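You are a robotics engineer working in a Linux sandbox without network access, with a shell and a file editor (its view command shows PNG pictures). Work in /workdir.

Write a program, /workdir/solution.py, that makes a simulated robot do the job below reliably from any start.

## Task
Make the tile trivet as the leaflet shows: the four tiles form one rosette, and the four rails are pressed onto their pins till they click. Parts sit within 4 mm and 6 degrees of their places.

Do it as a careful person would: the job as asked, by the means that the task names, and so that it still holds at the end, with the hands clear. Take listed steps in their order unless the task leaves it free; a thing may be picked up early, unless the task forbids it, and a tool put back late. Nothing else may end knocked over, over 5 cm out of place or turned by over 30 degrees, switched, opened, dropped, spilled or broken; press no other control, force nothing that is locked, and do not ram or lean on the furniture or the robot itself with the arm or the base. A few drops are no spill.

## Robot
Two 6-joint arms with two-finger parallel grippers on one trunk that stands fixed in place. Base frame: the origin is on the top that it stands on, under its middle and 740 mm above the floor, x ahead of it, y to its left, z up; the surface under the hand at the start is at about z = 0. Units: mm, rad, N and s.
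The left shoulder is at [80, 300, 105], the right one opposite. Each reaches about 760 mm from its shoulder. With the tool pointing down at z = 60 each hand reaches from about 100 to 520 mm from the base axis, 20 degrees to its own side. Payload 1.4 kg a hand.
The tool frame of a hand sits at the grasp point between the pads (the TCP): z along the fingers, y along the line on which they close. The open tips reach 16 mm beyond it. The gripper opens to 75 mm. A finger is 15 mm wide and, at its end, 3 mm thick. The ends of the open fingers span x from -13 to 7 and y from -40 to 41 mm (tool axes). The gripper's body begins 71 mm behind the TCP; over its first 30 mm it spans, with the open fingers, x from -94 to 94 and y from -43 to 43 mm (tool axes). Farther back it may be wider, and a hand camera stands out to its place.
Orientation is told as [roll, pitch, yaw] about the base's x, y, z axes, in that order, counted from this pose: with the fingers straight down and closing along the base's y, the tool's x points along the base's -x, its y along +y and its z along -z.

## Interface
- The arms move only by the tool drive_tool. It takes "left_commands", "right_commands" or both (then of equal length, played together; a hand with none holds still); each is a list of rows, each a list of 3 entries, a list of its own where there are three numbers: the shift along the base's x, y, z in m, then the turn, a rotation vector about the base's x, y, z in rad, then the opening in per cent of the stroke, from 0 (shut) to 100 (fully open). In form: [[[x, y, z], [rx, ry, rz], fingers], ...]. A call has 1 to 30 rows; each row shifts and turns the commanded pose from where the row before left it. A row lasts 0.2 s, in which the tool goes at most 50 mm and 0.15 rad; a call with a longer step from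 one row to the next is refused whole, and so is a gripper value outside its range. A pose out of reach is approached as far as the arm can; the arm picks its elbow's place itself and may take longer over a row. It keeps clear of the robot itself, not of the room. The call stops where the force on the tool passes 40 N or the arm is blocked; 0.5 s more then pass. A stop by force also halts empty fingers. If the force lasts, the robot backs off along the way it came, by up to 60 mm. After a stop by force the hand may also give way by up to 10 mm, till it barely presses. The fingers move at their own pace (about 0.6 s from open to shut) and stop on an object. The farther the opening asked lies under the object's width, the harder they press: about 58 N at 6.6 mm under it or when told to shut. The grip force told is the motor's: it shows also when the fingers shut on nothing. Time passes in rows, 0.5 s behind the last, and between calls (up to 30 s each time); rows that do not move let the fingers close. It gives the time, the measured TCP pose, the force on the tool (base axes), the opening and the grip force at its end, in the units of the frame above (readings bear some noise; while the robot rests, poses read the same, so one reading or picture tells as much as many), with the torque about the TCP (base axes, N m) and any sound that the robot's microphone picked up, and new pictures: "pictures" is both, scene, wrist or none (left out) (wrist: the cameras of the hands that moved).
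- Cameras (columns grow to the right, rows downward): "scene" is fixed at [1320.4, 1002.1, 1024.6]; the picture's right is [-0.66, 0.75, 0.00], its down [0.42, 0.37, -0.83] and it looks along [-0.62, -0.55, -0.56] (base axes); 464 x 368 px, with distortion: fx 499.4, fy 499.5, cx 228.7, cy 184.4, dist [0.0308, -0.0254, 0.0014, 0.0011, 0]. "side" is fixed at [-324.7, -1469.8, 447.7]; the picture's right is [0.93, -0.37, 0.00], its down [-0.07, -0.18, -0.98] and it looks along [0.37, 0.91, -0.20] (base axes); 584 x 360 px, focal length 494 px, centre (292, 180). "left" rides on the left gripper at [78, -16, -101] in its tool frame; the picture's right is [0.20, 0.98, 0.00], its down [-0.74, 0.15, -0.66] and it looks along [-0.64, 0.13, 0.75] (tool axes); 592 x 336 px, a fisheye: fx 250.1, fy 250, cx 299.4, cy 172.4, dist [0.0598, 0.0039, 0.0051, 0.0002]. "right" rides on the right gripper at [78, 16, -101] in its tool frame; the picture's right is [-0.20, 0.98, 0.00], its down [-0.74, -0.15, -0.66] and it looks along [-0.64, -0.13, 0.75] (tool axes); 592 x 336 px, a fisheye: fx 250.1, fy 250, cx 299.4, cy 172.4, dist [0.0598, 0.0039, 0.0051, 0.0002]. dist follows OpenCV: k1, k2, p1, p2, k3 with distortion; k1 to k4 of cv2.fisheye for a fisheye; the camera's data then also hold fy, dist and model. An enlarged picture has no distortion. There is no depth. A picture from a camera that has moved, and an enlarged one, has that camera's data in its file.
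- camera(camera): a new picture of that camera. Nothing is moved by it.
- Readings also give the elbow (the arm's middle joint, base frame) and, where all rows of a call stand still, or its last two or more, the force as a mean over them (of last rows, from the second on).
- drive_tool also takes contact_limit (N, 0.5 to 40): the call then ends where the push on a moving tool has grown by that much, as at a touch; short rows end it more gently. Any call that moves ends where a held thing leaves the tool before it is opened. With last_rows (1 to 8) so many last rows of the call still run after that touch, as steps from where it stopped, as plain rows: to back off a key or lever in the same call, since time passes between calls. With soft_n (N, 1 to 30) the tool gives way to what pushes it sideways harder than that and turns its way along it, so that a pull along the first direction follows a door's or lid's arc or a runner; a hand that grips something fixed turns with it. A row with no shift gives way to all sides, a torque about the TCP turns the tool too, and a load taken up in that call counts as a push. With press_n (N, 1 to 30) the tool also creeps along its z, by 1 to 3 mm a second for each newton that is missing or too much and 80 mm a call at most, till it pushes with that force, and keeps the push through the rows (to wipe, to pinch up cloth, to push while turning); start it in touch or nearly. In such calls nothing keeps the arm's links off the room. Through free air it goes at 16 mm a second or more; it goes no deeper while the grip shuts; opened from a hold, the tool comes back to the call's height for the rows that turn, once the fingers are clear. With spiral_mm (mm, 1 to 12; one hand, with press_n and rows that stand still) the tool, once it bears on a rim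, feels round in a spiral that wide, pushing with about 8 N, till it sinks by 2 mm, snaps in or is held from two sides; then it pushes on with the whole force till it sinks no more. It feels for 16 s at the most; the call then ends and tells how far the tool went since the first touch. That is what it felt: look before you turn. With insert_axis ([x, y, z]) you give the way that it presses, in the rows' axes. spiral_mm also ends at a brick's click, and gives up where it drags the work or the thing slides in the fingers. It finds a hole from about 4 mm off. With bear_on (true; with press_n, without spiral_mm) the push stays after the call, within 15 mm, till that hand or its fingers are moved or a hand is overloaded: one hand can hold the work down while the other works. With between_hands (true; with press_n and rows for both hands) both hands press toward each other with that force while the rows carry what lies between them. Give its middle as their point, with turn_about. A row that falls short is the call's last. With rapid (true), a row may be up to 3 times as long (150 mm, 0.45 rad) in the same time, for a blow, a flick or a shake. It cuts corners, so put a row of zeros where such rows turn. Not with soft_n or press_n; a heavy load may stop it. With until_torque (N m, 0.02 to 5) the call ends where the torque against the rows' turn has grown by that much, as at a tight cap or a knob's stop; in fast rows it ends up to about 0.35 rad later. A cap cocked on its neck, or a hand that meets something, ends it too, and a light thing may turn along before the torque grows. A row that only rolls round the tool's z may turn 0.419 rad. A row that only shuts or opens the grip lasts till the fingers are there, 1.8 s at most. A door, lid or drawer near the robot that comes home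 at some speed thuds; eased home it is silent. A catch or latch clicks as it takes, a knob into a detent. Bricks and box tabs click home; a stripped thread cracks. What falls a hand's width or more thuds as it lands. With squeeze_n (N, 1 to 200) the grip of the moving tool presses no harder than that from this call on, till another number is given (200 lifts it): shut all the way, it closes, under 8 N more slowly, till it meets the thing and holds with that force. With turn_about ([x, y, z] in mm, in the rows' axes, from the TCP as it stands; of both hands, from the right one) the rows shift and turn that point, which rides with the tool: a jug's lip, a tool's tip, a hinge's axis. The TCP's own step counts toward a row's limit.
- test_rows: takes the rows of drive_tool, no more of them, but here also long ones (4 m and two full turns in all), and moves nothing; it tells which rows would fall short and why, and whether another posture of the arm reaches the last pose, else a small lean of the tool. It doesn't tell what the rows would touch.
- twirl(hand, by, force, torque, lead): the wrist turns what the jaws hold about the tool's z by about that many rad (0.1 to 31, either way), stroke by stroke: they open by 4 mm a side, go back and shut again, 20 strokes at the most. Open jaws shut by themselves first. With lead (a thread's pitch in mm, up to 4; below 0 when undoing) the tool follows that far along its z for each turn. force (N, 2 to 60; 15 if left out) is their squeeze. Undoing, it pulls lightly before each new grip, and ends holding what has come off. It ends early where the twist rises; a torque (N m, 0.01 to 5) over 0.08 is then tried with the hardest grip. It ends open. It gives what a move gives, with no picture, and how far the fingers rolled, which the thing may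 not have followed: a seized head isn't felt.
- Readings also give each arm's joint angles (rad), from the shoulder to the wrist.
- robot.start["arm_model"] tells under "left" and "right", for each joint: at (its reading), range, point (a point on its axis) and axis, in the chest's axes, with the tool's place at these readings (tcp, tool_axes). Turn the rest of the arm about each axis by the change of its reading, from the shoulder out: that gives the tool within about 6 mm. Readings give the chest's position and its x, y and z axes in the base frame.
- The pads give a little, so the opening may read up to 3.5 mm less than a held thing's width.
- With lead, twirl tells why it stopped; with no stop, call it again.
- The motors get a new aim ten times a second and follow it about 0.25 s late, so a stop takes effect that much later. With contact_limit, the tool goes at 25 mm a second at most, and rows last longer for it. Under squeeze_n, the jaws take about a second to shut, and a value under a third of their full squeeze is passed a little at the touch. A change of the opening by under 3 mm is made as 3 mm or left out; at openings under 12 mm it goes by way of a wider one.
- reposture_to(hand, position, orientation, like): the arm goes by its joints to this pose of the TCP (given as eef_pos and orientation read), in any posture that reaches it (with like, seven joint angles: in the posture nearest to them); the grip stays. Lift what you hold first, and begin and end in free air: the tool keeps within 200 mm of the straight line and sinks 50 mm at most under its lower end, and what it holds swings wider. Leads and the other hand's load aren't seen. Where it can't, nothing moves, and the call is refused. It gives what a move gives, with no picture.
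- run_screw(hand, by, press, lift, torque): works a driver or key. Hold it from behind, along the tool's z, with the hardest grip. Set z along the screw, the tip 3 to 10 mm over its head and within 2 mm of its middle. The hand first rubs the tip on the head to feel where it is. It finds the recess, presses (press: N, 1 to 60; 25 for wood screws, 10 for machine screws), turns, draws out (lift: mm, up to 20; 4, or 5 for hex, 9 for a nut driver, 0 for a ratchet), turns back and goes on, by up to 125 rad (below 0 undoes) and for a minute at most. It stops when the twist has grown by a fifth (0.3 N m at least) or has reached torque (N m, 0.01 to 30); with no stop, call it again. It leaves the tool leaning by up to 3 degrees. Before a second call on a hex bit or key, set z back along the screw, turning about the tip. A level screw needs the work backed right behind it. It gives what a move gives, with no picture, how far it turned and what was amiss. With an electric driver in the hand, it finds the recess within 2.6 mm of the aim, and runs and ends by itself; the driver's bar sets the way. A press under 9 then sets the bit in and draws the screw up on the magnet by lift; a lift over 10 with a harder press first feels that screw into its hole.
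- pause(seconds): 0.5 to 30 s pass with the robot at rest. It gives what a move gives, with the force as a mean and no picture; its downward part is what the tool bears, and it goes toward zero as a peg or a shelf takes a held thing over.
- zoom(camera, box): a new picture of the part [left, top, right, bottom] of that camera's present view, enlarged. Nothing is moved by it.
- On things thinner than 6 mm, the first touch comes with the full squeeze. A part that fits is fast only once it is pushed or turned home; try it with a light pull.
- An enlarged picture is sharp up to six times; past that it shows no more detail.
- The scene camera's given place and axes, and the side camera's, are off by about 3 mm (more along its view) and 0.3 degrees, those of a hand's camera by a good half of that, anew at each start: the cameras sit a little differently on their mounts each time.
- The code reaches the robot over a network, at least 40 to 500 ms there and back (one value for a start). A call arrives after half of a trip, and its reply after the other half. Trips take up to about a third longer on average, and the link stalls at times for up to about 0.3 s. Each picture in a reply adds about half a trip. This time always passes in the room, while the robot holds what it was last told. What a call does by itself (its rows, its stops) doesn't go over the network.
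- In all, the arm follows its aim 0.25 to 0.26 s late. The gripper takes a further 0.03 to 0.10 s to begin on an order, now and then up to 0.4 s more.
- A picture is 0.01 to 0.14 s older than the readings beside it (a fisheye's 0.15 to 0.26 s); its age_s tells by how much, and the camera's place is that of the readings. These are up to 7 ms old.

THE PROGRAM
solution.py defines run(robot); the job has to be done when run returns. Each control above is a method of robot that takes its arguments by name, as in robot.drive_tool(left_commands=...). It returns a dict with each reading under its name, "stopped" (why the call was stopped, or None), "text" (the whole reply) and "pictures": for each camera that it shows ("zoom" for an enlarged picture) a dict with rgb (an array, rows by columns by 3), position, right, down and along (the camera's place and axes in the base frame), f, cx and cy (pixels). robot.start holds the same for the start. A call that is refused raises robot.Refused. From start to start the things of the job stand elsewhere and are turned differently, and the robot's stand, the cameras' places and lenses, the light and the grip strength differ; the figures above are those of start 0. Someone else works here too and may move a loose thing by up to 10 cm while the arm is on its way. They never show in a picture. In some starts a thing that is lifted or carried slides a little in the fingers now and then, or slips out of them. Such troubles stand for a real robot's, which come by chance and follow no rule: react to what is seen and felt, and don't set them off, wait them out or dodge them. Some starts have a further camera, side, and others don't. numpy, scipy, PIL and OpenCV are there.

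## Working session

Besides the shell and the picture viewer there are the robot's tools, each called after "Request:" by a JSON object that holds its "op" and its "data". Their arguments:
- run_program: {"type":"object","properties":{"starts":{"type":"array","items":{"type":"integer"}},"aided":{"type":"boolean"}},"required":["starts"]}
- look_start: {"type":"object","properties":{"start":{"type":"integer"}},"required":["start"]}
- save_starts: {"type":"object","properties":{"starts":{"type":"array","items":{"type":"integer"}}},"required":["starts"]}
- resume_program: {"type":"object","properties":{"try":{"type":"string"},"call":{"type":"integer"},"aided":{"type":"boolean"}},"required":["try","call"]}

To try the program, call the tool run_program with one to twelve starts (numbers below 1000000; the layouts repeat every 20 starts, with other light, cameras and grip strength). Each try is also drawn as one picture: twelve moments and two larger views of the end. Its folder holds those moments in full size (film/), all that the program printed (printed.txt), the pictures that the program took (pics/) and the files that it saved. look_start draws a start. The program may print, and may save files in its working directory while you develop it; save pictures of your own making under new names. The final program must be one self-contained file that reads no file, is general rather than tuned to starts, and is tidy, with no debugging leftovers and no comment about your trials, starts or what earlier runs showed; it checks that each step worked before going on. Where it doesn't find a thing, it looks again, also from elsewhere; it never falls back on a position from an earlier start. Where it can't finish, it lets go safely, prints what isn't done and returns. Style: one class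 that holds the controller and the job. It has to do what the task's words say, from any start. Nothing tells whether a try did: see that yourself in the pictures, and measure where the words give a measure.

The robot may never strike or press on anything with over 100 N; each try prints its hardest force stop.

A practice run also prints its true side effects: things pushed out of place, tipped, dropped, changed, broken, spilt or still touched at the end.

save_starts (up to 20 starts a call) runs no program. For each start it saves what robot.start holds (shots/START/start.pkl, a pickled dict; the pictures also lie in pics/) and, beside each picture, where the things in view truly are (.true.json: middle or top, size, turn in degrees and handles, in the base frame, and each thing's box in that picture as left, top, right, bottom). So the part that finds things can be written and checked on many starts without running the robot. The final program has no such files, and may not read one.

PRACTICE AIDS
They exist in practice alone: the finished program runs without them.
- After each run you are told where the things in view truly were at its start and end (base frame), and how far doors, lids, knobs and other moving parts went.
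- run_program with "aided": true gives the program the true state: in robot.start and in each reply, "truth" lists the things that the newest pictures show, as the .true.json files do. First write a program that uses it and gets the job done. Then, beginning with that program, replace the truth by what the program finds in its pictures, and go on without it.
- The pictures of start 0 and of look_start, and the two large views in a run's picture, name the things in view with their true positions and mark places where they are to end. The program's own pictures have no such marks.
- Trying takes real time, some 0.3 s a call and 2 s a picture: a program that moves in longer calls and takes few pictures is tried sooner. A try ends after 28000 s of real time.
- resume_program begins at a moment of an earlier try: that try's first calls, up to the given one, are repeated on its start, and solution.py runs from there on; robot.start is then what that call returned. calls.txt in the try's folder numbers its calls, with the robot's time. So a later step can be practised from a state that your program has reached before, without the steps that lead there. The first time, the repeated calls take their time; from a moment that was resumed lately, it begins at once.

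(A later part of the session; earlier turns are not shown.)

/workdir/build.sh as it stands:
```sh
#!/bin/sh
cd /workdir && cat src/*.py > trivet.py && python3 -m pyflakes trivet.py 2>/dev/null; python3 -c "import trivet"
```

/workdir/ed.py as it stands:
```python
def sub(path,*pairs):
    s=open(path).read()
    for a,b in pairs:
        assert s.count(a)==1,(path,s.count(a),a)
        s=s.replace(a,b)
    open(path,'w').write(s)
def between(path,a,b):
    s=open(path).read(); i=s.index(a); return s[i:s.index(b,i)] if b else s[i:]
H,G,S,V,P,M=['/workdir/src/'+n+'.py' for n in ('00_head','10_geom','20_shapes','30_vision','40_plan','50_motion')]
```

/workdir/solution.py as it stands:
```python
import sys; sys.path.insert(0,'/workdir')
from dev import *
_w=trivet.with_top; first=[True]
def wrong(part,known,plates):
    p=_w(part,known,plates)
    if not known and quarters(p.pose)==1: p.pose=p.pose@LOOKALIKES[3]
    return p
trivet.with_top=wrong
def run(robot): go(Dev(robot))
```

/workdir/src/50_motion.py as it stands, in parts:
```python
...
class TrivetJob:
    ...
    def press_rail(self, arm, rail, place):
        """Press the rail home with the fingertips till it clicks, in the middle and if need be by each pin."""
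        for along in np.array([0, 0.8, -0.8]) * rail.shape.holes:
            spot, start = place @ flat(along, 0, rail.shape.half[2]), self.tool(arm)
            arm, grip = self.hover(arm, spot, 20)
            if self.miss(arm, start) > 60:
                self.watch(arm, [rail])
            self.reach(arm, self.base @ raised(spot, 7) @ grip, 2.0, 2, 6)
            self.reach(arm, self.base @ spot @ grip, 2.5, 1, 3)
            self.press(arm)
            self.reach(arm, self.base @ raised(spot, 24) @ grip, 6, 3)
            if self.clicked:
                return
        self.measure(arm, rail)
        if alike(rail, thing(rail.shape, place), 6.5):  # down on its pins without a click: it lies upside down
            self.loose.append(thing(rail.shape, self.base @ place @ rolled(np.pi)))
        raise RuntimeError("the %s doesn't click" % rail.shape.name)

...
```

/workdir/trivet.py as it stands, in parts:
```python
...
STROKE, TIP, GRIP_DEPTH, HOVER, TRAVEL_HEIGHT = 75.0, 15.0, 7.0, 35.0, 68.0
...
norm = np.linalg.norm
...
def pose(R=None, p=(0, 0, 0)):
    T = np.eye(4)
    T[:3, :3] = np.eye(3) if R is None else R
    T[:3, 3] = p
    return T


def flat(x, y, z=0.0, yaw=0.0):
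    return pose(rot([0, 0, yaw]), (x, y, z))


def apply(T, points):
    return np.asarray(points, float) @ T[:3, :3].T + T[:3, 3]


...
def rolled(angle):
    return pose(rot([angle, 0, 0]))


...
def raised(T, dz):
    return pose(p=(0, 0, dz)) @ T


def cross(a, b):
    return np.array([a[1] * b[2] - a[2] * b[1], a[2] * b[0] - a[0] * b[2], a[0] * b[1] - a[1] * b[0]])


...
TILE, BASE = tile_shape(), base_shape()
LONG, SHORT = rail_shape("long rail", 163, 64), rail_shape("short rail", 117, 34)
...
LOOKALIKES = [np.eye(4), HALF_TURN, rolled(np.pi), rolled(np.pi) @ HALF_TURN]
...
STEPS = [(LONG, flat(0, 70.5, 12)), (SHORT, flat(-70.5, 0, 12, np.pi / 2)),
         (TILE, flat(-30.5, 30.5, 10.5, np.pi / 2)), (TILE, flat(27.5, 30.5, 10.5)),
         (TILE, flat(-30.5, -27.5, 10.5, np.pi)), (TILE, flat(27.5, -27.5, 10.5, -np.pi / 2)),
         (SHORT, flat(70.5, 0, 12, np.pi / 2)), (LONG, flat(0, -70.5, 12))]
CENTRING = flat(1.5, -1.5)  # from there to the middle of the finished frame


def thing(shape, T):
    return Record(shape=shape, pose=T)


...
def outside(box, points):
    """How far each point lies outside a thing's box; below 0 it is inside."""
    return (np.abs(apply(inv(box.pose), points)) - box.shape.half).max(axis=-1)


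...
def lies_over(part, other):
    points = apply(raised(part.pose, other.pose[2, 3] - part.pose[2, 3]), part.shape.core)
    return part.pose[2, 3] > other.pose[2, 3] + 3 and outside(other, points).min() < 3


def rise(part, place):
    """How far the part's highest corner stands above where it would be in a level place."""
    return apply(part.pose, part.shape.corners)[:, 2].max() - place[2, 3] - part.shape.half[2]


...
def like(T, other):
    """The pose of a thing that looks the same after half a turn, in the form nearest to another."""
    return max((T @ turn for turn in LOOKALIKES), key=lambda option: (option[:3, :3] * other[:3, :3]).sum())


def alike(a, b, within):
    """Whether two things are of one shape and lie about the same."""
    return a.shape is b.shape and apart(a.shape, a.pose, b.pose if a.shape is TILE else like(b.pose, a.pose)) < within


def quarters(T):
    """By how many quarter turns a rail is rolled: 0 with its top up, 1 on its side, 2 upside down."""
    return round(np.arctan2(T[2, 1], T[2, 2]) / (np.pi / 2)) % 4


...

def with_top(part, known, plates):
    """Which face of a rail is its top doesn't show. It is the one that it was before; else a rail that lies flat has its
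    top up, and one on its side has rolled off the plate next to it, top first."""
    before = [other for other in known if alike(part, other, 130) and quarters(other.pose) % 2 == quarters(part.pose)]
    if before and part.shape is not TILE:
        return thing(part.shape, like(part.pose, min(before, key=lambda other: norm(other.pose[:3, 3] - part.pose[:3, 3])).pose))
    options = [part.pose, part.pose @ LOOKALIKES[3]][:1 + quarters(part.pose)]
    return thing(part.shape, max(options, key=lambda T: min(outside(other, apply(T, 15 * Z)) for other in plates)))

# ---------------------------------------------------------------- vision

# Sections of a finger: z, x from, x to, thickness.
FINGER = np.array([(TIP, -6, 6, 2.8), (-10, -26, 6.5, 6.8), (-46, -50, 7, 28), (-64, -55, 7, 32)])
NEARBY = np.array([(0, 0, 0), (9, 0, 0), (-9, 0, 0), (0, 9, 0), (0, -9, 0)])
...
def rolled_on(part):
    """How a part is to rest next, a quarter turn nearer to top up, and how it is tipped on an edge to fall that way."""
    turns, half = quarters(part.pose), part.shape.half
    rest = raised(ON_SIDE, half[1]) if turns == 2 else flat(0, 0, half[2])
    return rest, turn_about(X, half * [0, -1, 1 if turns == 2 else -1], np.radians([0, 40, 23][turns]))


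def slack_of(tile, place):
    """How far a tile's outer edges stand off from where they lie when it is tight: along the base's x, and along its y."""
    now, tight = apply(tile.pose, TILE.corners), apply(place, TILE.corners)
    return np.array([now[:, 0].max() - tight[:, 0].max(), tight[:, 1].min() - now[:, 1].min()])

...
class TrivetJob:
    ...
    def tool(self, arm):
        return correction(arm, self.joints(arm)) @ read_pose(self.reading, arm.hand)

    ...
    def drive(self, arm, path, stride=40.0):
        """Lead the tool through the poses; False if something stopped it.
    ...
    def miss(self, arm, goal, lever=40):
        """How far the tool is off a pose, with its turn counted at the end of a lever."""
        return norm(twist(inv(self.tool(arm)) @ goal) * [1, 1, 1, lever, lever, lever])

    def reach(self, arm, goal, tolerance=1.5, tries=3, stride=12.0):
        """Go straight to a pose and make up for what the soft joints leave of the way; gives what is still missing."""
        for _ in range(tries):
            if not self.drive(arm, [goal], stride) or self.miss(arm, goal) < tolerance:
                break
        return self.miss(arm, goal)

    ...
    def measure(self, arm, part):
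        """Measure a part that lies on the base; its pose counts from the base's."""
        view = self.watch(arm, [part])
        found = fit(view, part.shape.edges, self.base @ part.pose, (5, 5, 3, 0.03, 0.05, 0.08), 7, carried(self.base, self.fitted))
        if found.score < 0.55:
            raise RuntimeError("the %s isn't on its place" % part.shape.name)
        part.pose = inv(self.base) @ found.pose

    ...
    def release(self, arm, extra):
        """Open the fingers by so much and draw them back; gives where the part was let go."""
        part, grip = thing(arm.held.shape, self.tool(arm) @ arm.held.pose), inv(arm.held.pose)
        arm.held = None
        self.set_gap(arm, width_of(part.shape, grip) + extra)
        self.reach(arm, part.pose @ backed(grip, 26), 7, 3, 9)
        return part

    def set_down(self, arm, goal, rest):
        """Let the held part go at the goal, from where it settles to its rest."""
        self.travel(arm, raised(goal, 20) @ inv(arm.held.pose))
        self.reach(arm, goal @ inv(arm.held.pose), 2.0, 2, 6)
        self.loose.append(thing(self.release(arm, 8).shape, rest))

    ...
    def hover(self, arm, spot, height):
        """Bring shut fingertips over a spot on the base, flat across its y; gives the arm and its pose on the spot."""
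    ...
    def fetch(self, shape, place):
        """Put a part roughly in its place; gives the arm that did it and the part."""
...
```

```bash
cd /workdir && sed -n 1,250p src/50_motion.py
```

```text
# ---------------------------------------------------------------- the job

# Where each hand looks from: azimuth, radius, height, lean and roll (see station).
SURVEY = [(45, 250, 160, 5), (5, 230, 160, 5), (-35, 250, 160, 5), (-55, 330, 150, 10), (-28, 380, 140, 12), (12, 370, 140, 12)]
SEARCH = [(15, 400, 130, 8, 80), (-20, 400, 130, 8, -80), (-50, 400, 130, 8, 80), (-60, 270, 150, 0, -80),
          (-15, 240, 150, 0, 80), (40, 300, 150, 0, -80)]
PARK = (45, 270, 150)


class TrivetJob:
    """The controller and the job. A step that goes wrong raises RuntimeError and is begun anew after a look round."""

    def __init__(self, robot):
        self.robot, self.reading = robot, robot.start
        self.arms = [make_arm(robot.start, hand) for hand in HANDS]
        self.base, self.fitted, self.loose, self.boards, self.stands = None, [], [], [], []
        self.marks, self.clicked = [], False

    def things(self):
        pins = [thing(PIN, flat(x, y, 11)) for x, y in PINS]
        return self.loose + self.boards + self.stands + carried(self.base, [thing(BASE, np.eye(4))] + pins + self.fitted)

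    # ------------------------------------------------------------ moving

    def joints(self, arm):
        return inverse(arm, read_pose(self.reading, arm.hand))

    def tool(self, arm):
        return correction(arm, self.joints(arm)) @ read_pose(self.reading, arm.hand)

    def gap(self, arm):
        return self.reading[arm.hand + "_finger_gap"]

    def send(self, arm, rows, **options):
        for first in range(0, len(rows), 30):
            commands = [[list(row[:3] / 1000), list(row[3:]), arm.opening] for row in rows[first:first + 30]]
            self.reading = self.robot.drive_tool(**{arm.hand + "_commands": commands}, **options)
            self.clicked |= "snap" in self.reading["text"]
            if self.reading["stopped"]:
                break
        if arm.held and abs(self.gap(arm) + 1.5 - width_of(arm.held.shape, inv(arm.held.pose))) > 4:
            part, arm.held = arm.held, None
            raise RuntimeError("the %s isn't between the fingers as it should be" % part.shape.name)
        return not self.reading["stopped"]

    def drive(self, arm, path, stride=40.0):
        """Lead the tool through the poses; False if something stopped it.

        Joints that go far are sent a little ahead against their friction. A small lag behind the last goal is mostly
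        chance, so only a part of it is made up."""
        last = self.joints(arm)
        rows, aim = [], forward(arm, last + arm.lead + 0.4 * np.clip(arm.goal - last, -2 * STICTION, 2 * STICTION)) @ arm.tool
        for arm.goal in (posture(arm, T) for T in path):
            arm.lead = np.where(np.abs(arm.goal - last) > 6 * STICTION, np.sign(arm.goal - last) * STICTION, arm.lead)
            T = forward(arm, arm.goal + arm.lead) @ arm.tool
            step = row_between(aim, T)
            count = int(max(norm(step[:3]) / stride, norm(step[3:]) / 0.14)) + 1
            rows, aim, last = rows + [step / count] * count, T, arm.goal
        return self.send(arm, rows)

    def miss(self, arm, goal, lever=40):
        """How far the tool is off a pose, with its turn counted at the end of a lever."""
        return norm(twist(inv(self.tool(arm)) @ goal) * [1, 1, 1, lever, lever, lever])

    def reach(self, arm, goal, tolerance=1.5, tries=3, stride=12.0):
        """Go straight to a pose and make up for what the soft joints leave of the way; gives what is still missing."""
        for _ in range(tries):
            if not self.drive(arm, [goal], stride) or self.miss(arm, goal) < tolerance:
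                break
        return self.miss(arm, goal)

    def travel(self, arm, goal):
        """Up, across and down to the goal, with the other hand out of the way."""
        for other in self.arms:
            if other is not arm and not other.parked and arm.parked:
                self.park(other)
        arm.parked = False
        for _ in range(3):
            if self.tool(arm)[2, 3] < TRAVEL_HEIGHT - 32:
                self.reach(arm, raised(self.tool(arm), 25), 8)
            first, last = overhead(arm, self.tool(arm)), overhead(arm, goal)
            self.drive(arm, [first] + sweep(arm, first, last, self.stands) + [goal])
            if self.miss(arm, goal, 100) < 15:
                return
        raise RuntimeError("the %s hand doesn't get where it is sent" % arm.hand)

    def park(self, arm):
        self.travel(arm, station(arm, *PARK))
        arm.parked = True

    def press(self, arm):
        """Press straight down with the fingertips, harder and harder till something clicks, and ease off the same way."""
        poses = [pressing(arm, self.joints(arm), force) for force in range(0, 37, 3)]
        rows, sent = [row_between(a, b) for a, b in zip(poses, poses[1:])], 0
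        for count in (5, 7, 9, 11, 12):
            if not self.send(arm, rows[sent:count] + [np.zeros(6)]):
                return
            sent = count
            if self.clicked:
                break
        self.send(arm, [-row for row in reversed(rows[:sent])])

    def set_gap(self, arm, gap):
        arm.opening = float(np.clip(gap / STROKE * 100, 0, 100))
        self.send(arm, [np.zeros(6)])

    # ------------------------------------------------------------ seeing

    def view(self, arm, box):
        reply = self.robot.zoom(camera=arm.hand, box=box)
        self.clicked |= "snap" in reply["text"]
        return make_view(arm, self.reading, reply["pictures"]["zoom"])

    def measure_mount(self, arm):
        """Find the camera's place on the gripper from how it sees the open fingertips."""
        self.set_gap(arm, STROKE)
        view = self.view(arm, FINGER_BOX)
        view.free[:] = 1
        tool = camera_pose(view) @ inv(arm.mount)
        found = fit(view, fingertip_edges(self.gap(arm)), tool, (3, 3, 3, 1e-4, 1e-4, 1e-4), 7)
        if found.score > 0.5:
            arm.mount = inv(found.to_camera)

    def look_round(self, stations):
        views = []
        for arm in self.arms:
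            for spot in stations:
                self.travel(arm, station(arm, *spot))
                if arm.opening:
                    self.set_gap(arm, 0)
                views.append(self.view(arm, WIDE_BOX))
            self.park(arm)
        return views

    def take_stock(self, views, heights):
        """Find the base, the loose parts with their tops at about these heights, and what else stands there.

        What shows in several pictures also tells how far off the arms' readings are. False if the base isn't found."""
        sights = sorted(filter(None, (find_base(view, self.fitted) for view in views)), key=lambda f: -f.score * f.seen)
        if not sights:
            return False
        best = sights[0].pose
        marks = [landmark([f for f in sights if apart(BASE, like(f.pose, best), best) < 70], level=True)]
        calibrate(self.arms, self.marks + marks)
        wanted = [shape for shape, _ in STEPS[len(self.fitted):]]
        shapes = [shape for shape in (TILE, LONG, SHORT) if any(shape is other for other in wanted)]
        found = [find for height in heights for find in candidates(views, shapes, height)]
        marks += [landmark(group) for group in clusters(found)]
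        calibrate(self.arms, self.marks + marks)
        self.marks = self.marks or marks
        base = agreed(marks[0], camera_pose)[0]
        if self.base is None:  # the tiles are pushed home away from the left arm
            base = base if base[:2, 1] @ (base[:2, 3] - self.arms[0].points[0][:2]) > 0 else base @ HALF_TURN
        elif not self.fitted:
            base = like(base, self.base)
        plate, found = thing(BASE, base), list(rated(found, views))
        self.base, self.boards, self.stands = base, find_boards(views, plate), self.stands or find_leaflet(views)
        self.loose = [with_top(merged(part, found), self.loose, self.boards + [plate])
                      for part in select(found, wanted, [plate] + carried(base, self.fitted), 1.33)]
        return True

    def survey(self, thorough):
        """Look over the table with both hands, and from further places if something is missing."""
        views = self.look_round(SURVEY)
        if thorough or not self.take_stock(views, [18]) or len(self.loose) + len(self.fitted) < len(STEPS):
            if not self.take_stock(views + self.look_round(SEARCH), [18, 31]):
                raise RuntimeError("the base isn't in sight")

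    def inspect(self, arm, part):
        """Measure a loose part from just above it."""
        view = self.view(arm, WORK_BOX)
        spread = (6, 6, 4, 0.08 if part.shape is TILE else 0.02, 0.08, 0.08)
        guesses = (turn_about(Z, part.pose[:3, 3], yaw) @ pose(p=shift) @ part.pose for yaw in (0, 0.1, -0.1) for shift in NEARBY)
        found = best_of((fit(view, part.shape.lone, guess, spread, 8) for guess in guesses), 0.88)
        if found.score < 0.6 or found.seen < 0.35:
            raise RuntimeError("the %s isn't where it was" % part.shape.name)
        part.pose = squared(part.shape, found.pose)

    def measure_hold(self, arm, view):
        """Measure how the part sits between the fingers."""
        tool, held = camera_pose(view) @ inv(arm.mount), centred(arm.held.pose)
        turn, middle = pose(held[:3, :3]), tool @ pose(p=held[:3, 3])
        edges = moved_edges(arm.held.shape.edges, turn)
        guesses = (middle @ pose(rot(pitch * Y), shift * X) for shift in (0, 8, -8, 16, -16) for pitch in (0, 0.15, -0.15, 0.3, -0.3))
        best = best_of((fit(view, edges, guess, (4, 0.6, 3, 0.012, 0.08, 0.012), 6) for guess in guesses), 0.8)
        if best.score < 0.5:
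            raise RuntimeError("the %s has slid in the fingers" % arm.held.shape.name)
        arm.held.pose = inv(tool) @ best.pose @ turn
        return thing(arm.held.shape, best.pose @ turn)

    def watch(self, arm, placed=()):
        """Measure the base, and the part in the hand, in one picture. Placed are parts on the base that aren't fitted yet."""
        view = self.view(arm, WORK_BOX)
        held = [self.measure_hold(arm, view)] if arm.held else []
        spread, others = (6, 6, 4, 0.02, 0.02, 0.04), held + carried(self.base, placed)
        found = best_of((fit_base(view, self.fitted, self.base @ pose(p=shift / 2), spread, 8, others) for shift in NEARBY), 0.86)
        if found.score < 0.6:
            found = find_base(view, self.fitted, held)
            if not found:
                raise RuntimeError("the base isn't where it was")
        self.base = found.pose if self.fitted else like(found.pose, self.base)
        return view

    def measure(self, arm, part):
        """Measure a part that lies on the base; its pose counts from the base's."""
        view = self.watch(arm, [part])
        found = fit(view, part.shape.edges, self.base @ part.pose, (5, 5, 3, 0.03, 0.05, 0.08), 7, carried(self.base, self.fitted))
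        if found.score < 0.55:
            raise RuntimeError("the %s isn't on its place" % part.shape.name)
        part.pose = inv(self.base) @ found.pose

    # ------------------------------------------------------------ planning

    def direct(self, part, place, things):
        """The best way to take a part straight to its place."""
        if quarters(part.pose):
            return Record(cost=UNREACHABLE)
        if part.shape is TILE:
            return best_move(takes(self.arms, part, flat(0, 0, 0, yaw_of(place)), things), [self.base @ LANDING @ place], things)
        goals = [self.base @ raised(place, 8) @ turn for turn in (np.eye(4), HALF_TURN)]
        return best_move(takes(self.arms, part, np.eye(4), things), goals, things)

    def detour(self, part, place, things):
        """The best way to a spot from which the part can go on: in another grip, in the other hand, or rolled over."""
        things = [other for other in things if other is not part]
        lies = [rolled(quarters(part.pose) * np.pi / 2)] + [flat(0, 0, 0, np.pi / 2)] * (part.shape is TILE)
        moves = sorted((move for lie in lies for move in takes(self.arms, part, lie, things)), key=lambda move: move.cost)[:24]
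        (rest, tipped), options = rolled_on(part), []
        for spot, turn in product(free_spots(self.arms, part.shape, things)[:300] if moves else [], (np.eye(4), HALF_TURN)):
            move = best_move(moves, [spot @ turn @ rest @ tipped], things)
            if move.cost < UNREACHABLE:
                move.rest = spot @ turn @ rest
                move.cost += DETOUR_COST
                if not quarters(rest):
                    move.cost += min(self.direct(thing(part.shape, move.rest), place, things).cost, 60)
                options.append(move)
                if move.cost < DETOUR_COST + moves[0].cost + 0.15 * len(options):
                    break
        return min(options, key=lambda move: move.cost, default=Record(cost=UNREACHABLE))

    def plan(self, shape, place):
        """Choose the part for this place, with the later places in mind, and the way to move it.

        A part that lies on the base or on another part goes first."""
        things, parts = self.things(), [part for part in self.loose if part.shape is shape]
        if not parts:
            raise RuntimeError("no %s is in sight" % shape.name)
        beneath = self.loose + [thing(BASE, self.base)]
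        parts = [part for part in parts if any(lies_over(part, other) for other in beneath)] or parts
```

```bash
cd /workdir && sed -n 250,495p src/50_motion.py; cat dev.py
```

```text
        parts = [part for part in parts if any(lies_over(part, other) for other in beneath)] or parts
        places = [place] + [later for other, later in STEPS[len(self.fitted) + 1:] if other is shape]
        moves = [[self.direct(part, goal, things) for goal in places] for part in parts]
        costs = np.array([[min(move.cost, 2 * DETOUR_COST) for move in row] for row in moves])
        rows, columns = linear_sum_assignment(costs - UNREACHABLE * (np.arange(len(places)) == 0))
        row = rows[columns == 0][0]
        move = moves[row][0]
        if move.cost > DETOUR_COST + 2:
            move = min(move, self.detour(parts[row], place, things), key=lambda option: option.cost)
        if move.cost >= UNREACHABLE:
            raise RuntimeError("the %s is out of reach" % shape.name)
        return move

    # ------------------------------------------------------------ handling

    def pick(self, arm, part, grip):
        self.travel(arm, part.pose @ backed(grip, HOVER))
        self.set_gap(arm, width_of(part.shape, grip) + 14)
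        for _ in range(3):
            self.inspect(arm, part)
            if self.miss(arm, part.pose @ backed(grip, HOVER)) < 9:
                break
            self.reach(arm, part.pose @ backed(grip, HOVER), 4)
        self.reach(arm, part.pose @ backed(grip, 12), 2.5, 2)
        if self.reach(arm, part.pose @ grip, 1.5, 4, 5) > 4:
            raise RuntimeError("the fingers don't get down beside the %s" % part.shape.name)
        arm.held, arm.origin = thing(part.shape, centred(inv(self.tool(arm)) @ part.pose)), part.pose
        self.loose = [other for other in self.loose if other is not part]
        self.set_gap(arm, 0)
        self.drive(arm, [part.pose @ backed(grip, 20)], 10)

    def release(self, arm, extra):
        """Open the fingers by so much and draw them back; gives where the part was let go."""
        part, grip = thing(arm.held.shape, self.tool(arm) @ arm.held.pose), inv(arm.held.pose)
        arm.held = None
        self.set_gap(arm, width_of(part.shape, grip) + extra)
        self.reach(arm, part.pose @ backed(grip, 26), 7, 3, 9)
        return part

    def set_down(self, arm, goal, rest):
        """Let the held part go at the goal, from where it settles to its rest."""
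        self.travel(arm, raised(goal, 20) @ inv(arm.held.pose))
        self.reach(arm, goal @ inv(arm.held.pose), 2.0, 2, 6)
        self.loose.append(thing(self.release(arm, 8).shape, rest))

    def held_pose(self, arm):
        """Where the held part is, counted from the base."""
        return inv(self.base) @ self.tool(arm) @ arm.held.pose

    def bring(self, arm, place, tolerance=1.5, tries=1, stride=3.0):
        """Move the held part to a pose counted from the base."""
        return self.reach(arm, self.base @ place @ inv(arm.held.pose), tolerance, tries, stride)

    def align(self, arm, place, tolerance, tries=8):
        """Bring the held part over a pose on the base, as the hand's camera sees both, and to about that height."""
        corners = arm.held.shape.corners * 0.8
        for attempt in range(tries):
            self.watch(arm)
            miss = apply(self.held_pose(arm), corners) - apply(place, corners)
            if norm(miss[:, :2], axis=1).max() < tolerance * (1 + 0.08 * attempt) and np.abs(miss[:, 2]).max() < 3:
                return
            if np.abs(miss[:, :2]).max() > 20:
                self.travel(arm, self.base @ raised(place, 14) @ inv(arm.held.pose))
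            else:
                self.bring(arm, place, tolerance, 2, 5.0)

    def lay_tile(self, arm, place):
        """Set the tile down with room for the fingers, and slide it against its neighbour on one side."""
        self.align(arm, pose(p=(3.5, 0, 19)) @ LANDING @ place, 2.0)
        self.bring(arm, pose(p=(3, 0, 2.5)) @ LANDING @ place, 2.0, 3, 4.0)
        self.watch(arm)
        if self.held_pose(arm)[2, 3] > place[2, 3] + 7.5:
            raise RuntimeError("the tile doesn't get down to the plate")
        self.bring(arm, pose(p=(-1, 0, 0.5)) @ LANDING @ place, 1.2, 3)
        return self.release(arm, 4)

    def hang_rail(self, arm, place):
        """Lower the rail onto its pins, a little away from its neighbours; after a miss, aim against the drift."""
        holes = [(x, 0, 0) for x in np.array([-1, 1]) * arm.held.shape.holes]
        aside = -0.5 * Y * bool(self.fitted)
        drift = np.zeros(3)
        for _ in range(9):
            aim = pose(p=aside - drift) @ place
            self.align(arm, raised(aim, 15.5), 0.9)
            for height in (10, 4.5):
                self.bring(arm, raised(aim, height), stride=2.0)
            self.bring(arm, raised(self.held_pose(arm), place[2, 3] + 4 - self.held_pose(arm)[2, 3]))
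            self.watch(arm)
            miss = apply(self.held_pose(arm), holes) - apply(place, holes)
            if miss[:, 2].max() < 8.3 and np.abs(miss[:, :2]).max() < 2:
                return self.release(arm, 5)
            drift = np.clip(0.7 * drift + 0.4 * (miss.mean(axis=0) - aside), -1, 1) * [1, 1, 0]
            self.bring(arm, raised(self.held_pose(arm), 10), 3, 3)
        raise RuntimeError("the %s doesn't go onto its pins" % arm.held.shape.name)

    def hover(self, arm, spot, height):
        """Bring shut fingertips over a spot on the base, flat across its y; gives the arm and its pose on the spot."""
        points, things = np.vstack([finger_points(0, 0.5), BODY]), self.stands + self.loose
        options = [(cost + strain(other, self.base @ spot @ grip, points, things) + 4 * (other is not arm)
                    + self.miss(other, self.base @ spot @ grip, 100) / 300, other, grip)
                   for other in self.arms for grip, cost in grips(Record(half=np.zeros(3)), np.eye(4), [0], 0)]
        cost, arm, grip = min(options, key=lambda option: option[0])
        if cost >= UNREACHABLE:
            raise RuntimeError("the base is out of reach")
        goal = self.base @ raised(spot, height) @ grip
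        if self.miss(arm, goal, 100) < 70:
            self.drive(arm, [goal], 20)
        else:
            self.travel(arm, goal)
        if arm.opening:
            self.set_gap(arm, 0)
        return arm, grip

    def press_rail(self, arm, rail, place):
        """Press the rail home with the fingertips till it clicks, in the middle and if need be by each pin."""
        for along in np.array([0, 0.8, -0.8]) * rail.shape.holes:
            spot, start = place @ flat(along, 0, rail.shape.half[2]), self.tool(arm)
            arm, grip = self.hover(arm, spot, 20)
            if self.miss(arm, start) > 60:
                self.watch(arm, [rail])
            self.reach(arm, self.base @ raised(spot, 7) @ grip, 2.0, 2, 6)
            self.reach(arm, self.base @ spot @ grip, 2.5, 1, 3)
            self.press(arm)
            self.reach(arm, self.base @ raised(spot, 24) @ grip, 6, 3)
            if self.clicked:
                return
        self.measure(arm, rail)
        if alike(rail, thing(rail.shape, place), 4):  # down on its pins without a click: it lies upside down
            self.loose.append(thing(rail.shape, self.base @ place @ rolled(np.pi)))
        raise RuntimeError("the %s doesn't click" % rail.shape.name)

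    def push_tile(self, arm, tile, place):
        """Push the tile into the corner, along and across in turn, till it sits tight."""
        for attempt in range(6):
            slack = slack_of(tile, place)
            if attempt and slack.max() < 1.1 + 0.1 * attempt:
                return
            axis = int(slack[1] > min(slack[0], 1.1))
            aside = tile.pose[0, 3] - place[0, 3] if axis else -13 * np.sign(place[1, 3])
            end = flat(*place[:3, 3], 0 if axis else np.pi / 2) @ flat(aside, -TILE.half[1] - 3.7, -1)
            arm, grip = self.hover(arm, end @ flat(0, -slack[axis] - 4), 24)
            self.measure(arm, tile)
            if rise(tile, place) > 6.5:
                raise RuntimeError("the tile doesn't lie flat on the plate")
            start = end @ flat(0, -slack_of(tile, place)[axis] - 4)
            if self.miss(arm, self.base @ raised(start, 24) @ grip) > 20:
                continue
            self.reach(arm, self.base @ raised(start, 11) @ grip, 2.0, 2)
            self.reach(arm, self.base @ start @ grip, 2.0, 2, 5)
            self.reach(arm, self.base @ end @ flat(0, 1.5) @ grip, 1.5, 3, 4)
            self.drive(arm, [self.base @ end @ flat(0, -3, height) @ grip for height in (0, 26)], 12)
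            tile.pose[axis, 3] = place[axis, 3]
            self.measure(arm, tile)
        raise RuntimeError("the tile doesn't go into its place")

    # ------------------------------------------------------------ the steps

    def fetch(self, shape, place):
        """Put a part roughly in its place; gives the arm that did it and the part."""
        for _ in range(4):
            move = self.plan(shape, place)
            arm = move.arm
            arm.tried += [move.part.pose @ move.grip, move.goal @ move.grip]
            self.pick(arm, move.part, move.grip)
            if hasattr(move, "rest"):
                self.set_down(arm, move.goal, move.rest)
                continue
            place = place if shape is TILE else like(place, inv(self.base) @ move.goal)
            self.travel(arm, self.base @ raised(LANDING @ place if shape is TILE else place, 27) @ inv(arm.held.pose))
            part = self.lay_tile(arm, place) if shape is TILE else self.hang_rail(arm, place)
            return arm, thing(shape, inv(self.base) @ part.pose)
        raise RuntimeError("the %s can't be brought to its place" % shape.name)

    def fit_part(self, shape, place):
        """Do one step of the leaflet, with the part that already lies in its place if there is one."""
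        self.clicked = False
        near, within = (pose(p=(3, -5, 0)) @ place, 13) if shape is TILE else (place, 7)
        for index, part in enumerate(carried(inv(self.base), self.loose)):
            if alike(part, thing(shape, near), within) and rise(part, place) < 5.5 and not quarters(part.pose):
                arm = self.arms[0]
                del self.loose[index]
                break
        else:
            arm, part = self.fetch(shape, place)
        if shape is TILE:
            self.push_tile(arm, part, place)
        else:
            self.press_rail(arm, part, place)
        self.fitted.append(part if shape is TILE else thing(shape, place))
        for arm in self.arms:
            arm.tried = []

    def review(self):
        """Look at the finished trivet; gives the parts that aren't seen in their places."""
        arm, _ = self.hover(self.arms[0], flat(0, 0, 18.5), 60)
        view, parts, amiss = self.watch(arm), carried(self.base, self.fitted), []
        for part, (shape, place) in zip(parts, STEPS):
            others = [other for other in parts if other is not part]
            found = fit(view, shape.edges, part.pose, (3, 3, 1, 0.01, 0.01, 0.05), 5, others)
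            astray = shape is TILE and norm((inv(self.base) @ found.pose - CENTRING @ place)[:2, 3]) > 4
            if found.seen > 0.3 and (found.score < 0.4 or astray):
                amiss.append(shape.name)
        return amiss

    def let_go(self):
        """Put back what a hand holds, and take both hands away."""
        for arm in self.arms:
            if arm.held:
                self.set_down(arm, raised(arm.origin, 1), arm.origin)
            elif self.gap(arm) > 3 and not arm.opening:
                self.set_gap(arm, self.gap(arm) + 8)
        for arm in self.arms:
            if not arm.parked:
                self.park(arm)

    def run(self):
        troubles, setbacks, amiss = (RuntimeError, np.linalg.LinAlgError, self.robot.Refused), 0, None
        for arm in self.arms:
            with suppress(*troubles):
                self.park(arm)
                self.measure_mount(arm)
        while amiss is None and setbacks < 8:
            try:
                self.let_go()
                self.survey(thorough=setbacks > 1)
                for step in STEPS[len(self.fitted):]:
                    self.fit_part(*step)
                    setbacks = 0
                amiss = self.review()
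            except troubles as trouble:
                print("Setback:", trouble)
                setbacks += 1
        for _ in range(2):
            with suppress(*troubles):
                self.let_go()
        missing = [shape.name for shape, _ in STEPS[len(self.fitted):]] + (amiss or [])
        print("Not done, not in place: " + ", ".join(missing) if missing else "The trivet is assembled.")


def run(robot):
    TrivetJob(robot).run()
"""Logging harness for practice runs."""
import sys,os,pickle,time,traceback,copy
sys.path.insert(0,'/workdir')
import trivet
from trivet import *
np.set_printoptions(precision=2,suppress=True,linewidth=190)
_fit=trivet.fit
CUR={'fits':None}
def fit_(view,edges,guess,spread,slack,others=()):
    r=_fit(view,edges,guess,spread,slack,others)
    if CUR['fits'] is not None and hasattr(r,'pixels'): CUR['fits'].append((id(edges) if len(edges)<1 else (len(edges)>330,tuple(spread)),r))
    return r
trivet.fit=fit_
def draw(v,fits):
    im=cv2.cvtColor(v.rgb.astype(np.uint8),cv2.COLOR_RGB2BGR)
    for f in fits:
        if not len(f.pixels): continue
        for p,m in zip(f.pixels,f.met):
            cv2.circle(im,tuple(np.round(p*16).astype(int)),14,(0,int(255*m),int(255*(1-m))),-1,cv2.LINE_AA,4)
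    for k,f in enumerate(fits): cv2.putText(im,'%.2f/%.2f'%(f.score,f.seen),(5,585-20*k),0,0.6,(255,0,255),2)
    return im
def tw(T): d=twist(T); return np.r_[d[:3],np.degrees(d[3:])]
class Proxy:
    def __init__(s,robot): s.robot=robot; s.start=robot.start; s.calls=0; s.pics=0; s.f=open('readings.txt','w',buffering=1); s.truth=robot.start.get('truth')
    def __getattr__(s,name):
        f=getattr(s.robot,name)
        if name=='Refused': return f
        def g(**k):
            s.calls+=1; r=f(**k)
            if name=='zoom': s.pics+=1; s.truth=r.get('truth')
            t=r.get('text','')
            for h in HANDS:
                if h+'_commands' in k:
                    c=k[h+'_commands']; who='>'.join(f.name for f in traceback.extract_stack()[-6:-2] if 'trivet' in f.filename)
                    print(s.calls,who[-28:],h[0],len(c),np.sum([x[0] for x in c],0).round(4)*1000,k.get('press_n',''),'->',r[h+'_eef_pos'],'F',np.round(r[h+'_ft_force']).astype(int),'gap',r[h+'_finger_gap'],r.get('heard') or '',file=s.f)
            if r.get('stopped') or 'reach' in t or r.get('heard'): print('   !! call',s.calls,name,'stopped:',r.get('stopped'),'| sound:',r.get('heard'),'|',[l for l in t.split('\n') if 'reach' in l or 'short' in l][:1] if 'reach' in t else '')
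            return r
        return g
class Dev(TrivetJob):
    save=True
    def __init__(s,robot):
        super().__init__(Proxy(robot)); s.last=None; s.n=0; os.makedirs('o',exist_ok=True); s.depth=0
    def flush(s):
        if s.last is not None:
            v,tag,state=s.last; best={}
            for k,f in CUR['fits'] or []:
                if k not in best or f.score>best[k].score: best[k]=f
            im=draw(v,list(best.values())); cv2.putText(im,'%d %s'%(s.n,tag),(5,20),0,0.7,(0,0,255),2)
            cv2.imwrite('o/%03d.jpg'%s.n,im,[cv2.IMWRITE_JPEG_QUALITY,85])
            if s.save: pickle.dump(state,open('o/%03d.pkl'%s.n,'wb'))
            s.scores=' '.join('%.2f/%.2f'%(f.score,f.seen) for f in best.values())
        s.last=None; CUR['fits']=None
    def view(s,arm,box):
        s.flush(); v=super().view(arm,box); s.n+=1
        tag='>'.join(f.name for f in traceback.extract_stack()[-7:-1] if 'trivet' in f.filename)[-45:]
        pk=lambda L:[(x.shape.name,x.pose) for x in L]
        a=copy.copy(arm); a.held=pk([arm.held])[0] if arm.held else None
        w=copy.copy(v); w.arm=a; w.rgb=cv2.imencode('.jpg',v.rgb.astype(np.uint8),[cv2.IMWRITE_JPEG_QUALITY,97,cv2.IMWRITE_JPEG_SAMPLING_FACTOR,cv2.IMWRITE_JPEG_SAMPLING_FACTOR_444])[1]; w.free=np.packbits(v.free>.5)
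        s.last=(v,tag,pickle.loads(pickle.dumps(dict(view=w,tag=tag,base=s.base,fitted=pk(s.fitted),loose=pk(s.loose),truth=s.robot.truth,call=s.robot.calls))))
        CUR['fits']=[] if box==WORK_BOX else None
        return v
    def say(s,*a): print('%3d/%3d'%(s.robot.calls,s.n),*a,flush=True)
    def survey(s,*a,**k):
        try: super().survey(*a,**k)
        finally:
            if s.base is not None: s.say('survey base',s.base[:2,3],np.degrees(yaw_of(s.base)).round(1),'loose',' '.join(x.shape.name[0]+'%d,%d,%d'%tuple(x.pose[:3,3].round()) for x in s.loose),'fix',len(s.boards),len(s.stands))
    def plan(s,*a):
        s.checkpoint(); m=super().plan(*a); s.say('PLAN step',len(s.fitted),m.part.shape.name,m.part.pose[:3,3],m.arm.hand,'cost %.1f'%m.cost,'lean %.0f'%np.degrees(np.arccos(np.abs(m.grip[:3,2]).max())),'via %s'%m.rest[:3,3] if hasattr(m,'rest') else ''); return m
    def checkpoint(s):
        pk=lambda L:[(x.shape.name,x.shape.half,x.pose) for x in L]
        if not any(a.held for a in s.arms): pickle.dump(dict(arms=s.arms,base=s.base,fitted=pk(s.fitted),loose=pk(s.loose),fixtures=pk(s.boards+s.stands)),open('state%d.pkl'%s.robot.calls,'wb'))
    def inspect(s,arm,part):
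        T=part.pose
        try: super().inspect(arm,part)
        finally: s.flush(); s.say('inspect',tw(inv(T)@part.pose),s.scores)
    def pick(s,arm,part,grip):
        super().pick(arm,part,grip); s.flush(); s.say('picked gap',s.gap(arm),'hold',tw(grip@arm.held.pose))
    def watch(s,arm,*a,**k):
        B=s.base; H=arm.held.pose if arm.held else None
        try: return super().watch(arm,*a,**k)
        finally:
            if H is not None:
                s.flush(); T=inv(s.base)@s.tool(arm)@arm.held.pose; P=STEPS[len(s.fitted)][1]; P=P if arm.held.shape is TILE else like(P,T)
                s.say('watch dbase',tw(inv(B)@s.base)[[0,1,2,5]],'dhold',tw(inv(H)@arm.held.pose),'off',T[:3,3]-P[:3,3],tw(T@inv(P))[3:],s.scores)
    def press(s,arm):
        T=s.tool(arm); c=s.robot.calls; super().press(arm); s.say('press stages',s.robot.calls-c-1,'clicked',s.clicked,'moved',tw(inv(T)@s.tool(arm)))
    def measure(s,arm,part):
        B=s.base
        try: return super().measure(arm,part)
        finally:
            s.flush(); T=part.pose; P=STEPS[min(len(s.fitted),7)][1]; P=P if part.shape is TILE else like(P,T)
            s.say('measure dbase',tw(inv(B)@s.base)[[0,1,2,5]],'off',T[:3,3]-P[:3,3],tw(T@inv(P))[3:],'slack',slack_of(part,P) if part.shape is TILE else '',s.scores)
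def restore(robot,path,cls=Dev):
    st=pickle.load(open(path,'rb')); j=cls.__new__(cls)
    SH={'base':BASE,'tile':TILE,'long rail':LONG,'short rail':SHORT,'stand':STAND,'leaflet':LEAFLET}
    un=lambda L:[thing(SH.get(a) or BOARDS[int(h[0]>110)],p) for a,h,p in L]
    j.robot=Proxy(robot); j.reading=robot.start; j.arms=st['arms']; j.base=st['base']; j.marks=[]; j.clicked=False
    j.fitted,j.loose,F=un(st['fitted']),un(st['loose']),un(st['fixtures']); j.boards=[x for x in F if x.shape.name=='board']; j.stands=[x if x.shape is STAND else thing(STAND,x.pose@flat(0,0,-96)) for x in F if x.shape.name!='board']; j.last=None; j.n=0; os.makedirs('o',exist_ok=True)
    if 'left_eef_pos' not in j.reading: j.reading=robot.pause(seconds=.5)
    return j
def go(j,f=None):
    t0=time.time(); out=sys.stdout; sys.stdout=open('log.txt','w',buffering=1)
    try: (f or j.run)()
    except Exception: traceback.print_exc(file=sys.stdout)
    j.flush(); sys.stdout.close(); sys.stdout=out
    print(''.join(l[:130] for l in open('log.txt') if l.startswith(('Setback','Not','Trace','The')) or 'Error' in l),'real time %.0f s, %d pictures, fitted %d'%(time.time()-t0,j.n,len(j.fitted)))
```

```bash
cd /workdir && cp -r src src_v3 && cat > e1.py <<'EOF'
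from ed import *
sub(M,
("if alike(rail, thing(rail.shape, place), 4):","if alike(rail, thing(rail.shape, place), 6.5):"),
)
EOF
python3 e1.py && ./build.sh; cat t34.py; ls runs | tail -8; cat runs/023_start89/log.txt | grep -n -E "PLAN|Setback|survey|measure" | cut -c1-170 | head -90
```

```text
from ov import *
for r in sorted(sum((glob.glob('runs/%s_start*'%a) for a in sys.argv[1:]),[])):
  last={}; out=[]
  for p in sorted(glob.glob(r+'/o/*.pkl')):
    d=pickle.load(open(p,'rb'))
    if len(d['fitted'])<3 or 'watch' not in d['tag']: continue
    d=loadv(p); v=d.view
    try: held=[holdfit(v)] if v.arm.held else []
    except RuntimeError: continue
    f=best_of((fit_base(v,d.fitted,d.base@pose(p=s/2),(6,6,4,.02,.02,.04),8,held) for s in NEARBY),.86)
    if f.score<.6: continue
    parts=carried(f.pose,d.fitted)
    for i in range(2,min(6,len(parts))):
        g=fit(v,TILE.edges,parts[i].pose,(3,3,.3,.003,.003,.05),5,held+[o for o in parts if o is not parts[i]])
        if g.score<.7 or g.seen<.4: continue
        sl=slack_of(thing(TILE,inv(f.pose)@g.pose),STEPS[i][1]); old=last.get(i,slack_of(d.fitted[i],STEPS[i][1]))
        if np.abs(sl-old).max()>.9: out.append('%s:st%d %s %s %s->%s'%(p[-7:-4],len(parts),d.tag.split('>')[-3][:8],'ABCD'[i-2],old.round(1),sl.round(1)))
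        last[i]=sl
  print(r[5:],'; '.join(out))
022_start43
022_start44
022_start69
022_start71
023_start45
023_start47
023_start89
023_start91
1: 34/ 14 survey base [244.66  -8.18] -90.1 loose t242,236,18 t473,313,4 t330,315,15 t213,363,13 l420,-224,15 s317,-171,16 l375,-192,15 s190,-254,11 fix 2 1
2: 34/ 14 PLAN step 0 long rail [ 419.95 -224.17   14.6 ] right cost 0.0 lean 0 
5:   !! call 43 drive_tool stopped: stopped in row 6 (right hand): the held thing left the tool; the commanded pose is now the measured one | sound: None | 
6:Setback: the long rail isn't between the fingers as it should be
7: 70/ 27 survey base [244.6   -7.92] -90.0 loose t242,235,18 t473,313,4 t329,314,15 t213,363,13 l375,-192,15 s317,-171,16 s190,-253,11 l406,-161,14 fix 2 1
8: 70/ 27 PLAN step 0 long rail [ 405.79 -160.52   14.19] right cost 6.1 lean 0 
17: 99/ 32 PLAN step 1 short rail [ 316.54 -171.18   16.03] right cost 0.0 lean 0 
27:133/ 38 PLAN step 2 tile [212.54 363.03  13.31] left cost 0.1 lean 0 
29:   !! call 144 drive_tool stopped: stopped in row 3 (left hand): the held thing left the tool; the commanded pose is now the measured one | sound: None | 
30:Setback: the tile isn't between the fingers as it should be
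31:171/ 51 survey base [244.7   -8.01] -90.2 loose t242,235,18 t473,312,3 t330,314,15 t211,362,13 l375,-192,14 s190,-253,11 fix 2 1
32:171/ 51 PLAN step 2 tile [211.14 362.43  12.99] left cost 0.6 lean 8 
38:192/ 56 measure dbase [ 0.97 -0.27  0.16 -0.09] off [ 0.38 -9.11  0.22] [-0.17 -0.33  0.11] slack [0.47 9.18] 0.90/0.73 0.99/0.91
39:201/ 57 measure dbase [ 0.24 -0.75  0.13 -0.14] off [ 0.65 -0.18  0.25] [-0.15 -0.34 -0.25] slack [0.81 0.32] 0.87/0.70 0.99/0.91
40:201/ 57 PLAN step 3 tile [473.09 312.19   3.4 ] left cost 0.6 lean 0 
46:226/ 62 measure dbase [ 0.12 -0.31 -0.31 -0.02] off [ -0.23 -10.43   0.39] [-0.05  0.08 -0.18] slack [-0.13 10.52] 0.83/0.96 0.99/0.91
47:234/ 63 measure dbase [-0.8   0.    0.67 -0.07] off [ 0.66 -0.36  0.4 ] [ 0.03  0.11 -0.09] slack [0.71 0.41] 0.80/0.91 0.99/0.90
48:234/ 63 PLAN step 4 tile [329.61 314.24  14.89] left cost 0.0 lean 0 
54:256/ 68 measure dbase [ 0.53 -0.88  0.16 -0.27] off [ 0.16 -9.8   0.25] [ 0.12 -0.21  0.02] slack [0.19 9.82] 0.91/0.83 0.99/0.88
55:264/ 69 measure dbase [-0.75 -0.13  0.21  0.03] off [0.52 0.15 0.24] [ 0.06 -0.18 -0.09] slack [ 0.58 -0.1 ] 0.91/0.82 0.99/0.94
56:264/ 69 PLAN step 5 tile [241.89 235.08  17.9 ] left cost 0.0 lean 0 
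62:285/ 74 measure dbase [ 0.74 -0.78  0.34 -0.21] off [ 0.05 -9.12  0.71] [-0.15 -0.12 -0.12] slack [0.12 9.19] 0.87/0.68 0.99/0.88
63:293/ 75 measure dbase [-1.1  -1.02 -0.42 -0.05] off [ 0.9  -0.2   0.78] [-0.29  0.09 -0.17] slack [1.   0.31] 0.88/0.74 0.99/0.88
64:293/ 75 PLAN step 6 short rail [ 190.15 -253.     11.43] right cost 8.7 lean 0 via [400.    0.1   6.5]
67:306/ 76 PLAN step 6 short rail [400.    0.1   6.5] right cost 0.3 lean 0 
76:360/ 81 measure dbase [ 0.04 -0.97  0.78  0.05] off [-1.43 -0.59  3.29] [0.66 0.58 1.27] slack  0.83/0.69 0.78/0.54
77:Setback: the short rail doesn't click
78:387/ 93 survey base [244.67  -8.03] -90.2 loose l375,-192,14 s245,-79,18 fix 2 1
82:422/ 95 measure dbase [-0.44  0.59  1.49  0.16] off [ 0.53 -0.06  1.74] [ 0.37 -0.17 -0.29] slack  0.83/0.72 0.81/0.55
83:Setback: the short rail doesn't click
84:481/119 survey base [244.82  -8.02] -90.1 loose l375,-192,14 s245,-79,20 fix 2 1
85:481/119 PLAN step 6 short rail [244.85 -78.74  19.64] left cost 12.2 lean 0 via [320.  260.1  21. ]
88:493/120 PLAN step 6 short rail [320.  260.1  21. ] left cost 8.2 lean 0 via [400.   40.1   6.5]
91:504/121 PLAN step 6 short rail [400.   40.1   6.5] left cost 0.2 lean 0 
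102:541/128 PLAN step 7 long rail [ 374.68 -191.88   14.14] right cost 0.0 lean 0 
```

```bash
cd /workdir && cat > e1.py <<'EOF'
from ed import *
old=between(M,"    def push_tile(","    # ------------------------------------------------------------ the steps")
new='''    def shove(self, arm, tile, place, axis, allowed):
        """Push a tile toward the corner along one axis of the base, if it has more slack than allowed; gives the arm."""
        aside = tile.pose[0, 3] - place[0, 3] if axis else -13 * np.sign(place[1, 3])
        end = flat(*place[:3, 3], 0 if axis else np.pi / 2) @ flat(aside, -TILE.half[1] - 3.7, -1)
        arm, grip = self.hover(arm, end @ flat(0, -slack_of(tile, place)[axis] - 4), 24)
        self.measure(arm, tile)
        if rise(tile, place) > 6.5:
            raise RuntimeError("the tile doesn't lie flat on the plate")
        slack = slack_of(tile, place)[axis]
        start = end @ flat(0, -slack - 4)
        if slack > allowed and self.miss(arm, self.base @ raised(start, 24) @ grip) < 20:
            self.reach(arm, self.base @ raised(start, 11) @ grip, 2.0, 2)
            self.reach(arm, self.base @ start @ grip, 2.0, 2, 5)
            self.reach(arm, self.base @ end @ flat(0, 1.5) @ grip, 1.5, 3, 4)
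            self.drive(arm, [self.base @ end @ flat(0, -3, height) @ grip for height in (0, 26)], 12)
            tile.pose[axis, 3] = place[axis, 3]
            self.measure(arm, tile)
        return arm

    def push_tile(self, arm, tile, place):
        """Push the tile into the corner, along and across in turn, till it sits tight."""
        for attempt in range(1, 7):
            slack = slack_of(tile, place)
            arm = self.shove(arm, tile, place, int(slack[1] > min(slack[0], 1.1)), 0.8)
            if slack_of(tile, place).max() < 1.1 + 0.1 * attempt:
                return
        raise RuntimeError("the tile doesn't go into its place")

    def make_room(self):
        """Before a rail closes the frame, push back the tiles next to its place if they have crept toward it."""
        arm = min(self.arms, key=lambda arm: arm.parked)
        if not any(lies_over(part, thing(BASE, self.base)) for part in self.loose):
            for index, axis in NEIGHBOURS.get(len(self.fitted), []):
                with suppress(RuntimeError):
                    arm = self.shove(arm, self.fitted[index], STEPS[index][1], axis, 1.9)

'''
sub(M,(old,new),
("""        else:
            arm, part = self.fetch(shape, place)
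""","""        else:
            self.make_room()
            arm, part = self.fetch(shape, place)
"""),
("""            if arm.held:
                self.set_down(arm, raised(arm.origin, 1), arm.origin)
            elif""","""            if arm.held:
                with suppress(RuntimeError):
                    self.set_down(arm, raised(arm.origin, 1), arm.origin)
            if arm.held:  # the way back is barred
                self.reach(arm, raised(self.tool(arm), 2 * TIP - self.tool(arm)[2, 3]), 5)
                self.release(arm, 8)
            elif"""))
sub(S,("""CENTRING = flat(1.5, -1.5)  # from there to the middle of the finished frame
""","""CENTRING = flat(1.5, -1.5)  # from there to the middle of the finished frame
NEIGHBOURS = {6: [(5, 0), (3, 0)], 7: [(5, 1), (4, 1)]}  # the tiles beside each closing rail, and the axis that leads to it
"""),
(between(S,"def with_top(",None),'''def with_top(part, known, plates):
    """Which face of a rail is its top doesn't show. It is the one that it was before, also if the rail has toppled since.
    Else a rail that lies flat has its top up, and one on its side has rolled off the plate next to it, top first."""
    if part.shape is TILE:
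        return part
    for other in sorted(known, key=lambda other: norm((part.pose - other.pose)[:3, 3])):
        toppled = (quarters(part.pose) - quarters(other.pose)) % 2
        if alike(part, other, 45 if toppled else 130):
            way = np.sign(cross(Z, (part.pose - other.pose)[:3, 3]) @ other.pose[:3, 0])
            return thing(part.shape, like(part.pose, other.pose @ rolled(toppled * way * np.pi / 2)))
    options = [part.pose, part.pose @ LOOKALIKES[3]][:1 + quarters(part.pose)]
    return thing(part.shape, max(options, key=lambda T: min(outside(other, apply(T, 15 * Z)) for other in plates)))
'''))
EOF
python3 e1.py && ./build.sh && python3 - <<'EOF'
from trivet import *
# toppling check: an upside-down rail is tipped to its side; if it falls back it must be upside down again
for yaw in (0,1,2.5,-2):
    spot=flat(300,20,0,yaw)
    part=thing(SHORT,flat(0,0,6.5)@rolled(np.pi))
    rest,tipped=rolled_on(part)
    known=thing(SHORT,spot@rest)
    top=known.pose[:3,2]
    for sgn in (1,-1):
        found=thing(SHORT,flat(*(known.pose[:2,3]+sgn*17.5*top[:2]),6.5,yaw))
        print(yaw,sgn,quarters(with_top(found,[known],[thing(BASE,flat(0,0))]).pose),end=' | ')
    print(quarters(known.pose), np.round(apply(spot@rest@tipped,[0,0,0])-known.pose[:3,3],1), top.round(2))
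EOF
```

```text
0 1 2 | 0 -1 0 | 1 [ 0.  -4.8  1.7] [ 0. -1.  0.]
1 1 2 | 1 -1 0 | 1 [ 4.1 -2.6  1.7] [ 0.84 -0.54  0.  ]
2.5 1 2 | 2.5 -1 0 | 1 [2.9 3.9 1.7] [0.6 0.8 0. ]
-2 1 2 | -2 -1 0 | 1 [-4.4  2.   1.7] [-0.91  0.42  0.  ]
```

```bash
cd /workdir && cp trivet.py solution.py && wc solution.py
```

```text
 1331  9064 68830 solution.py
```

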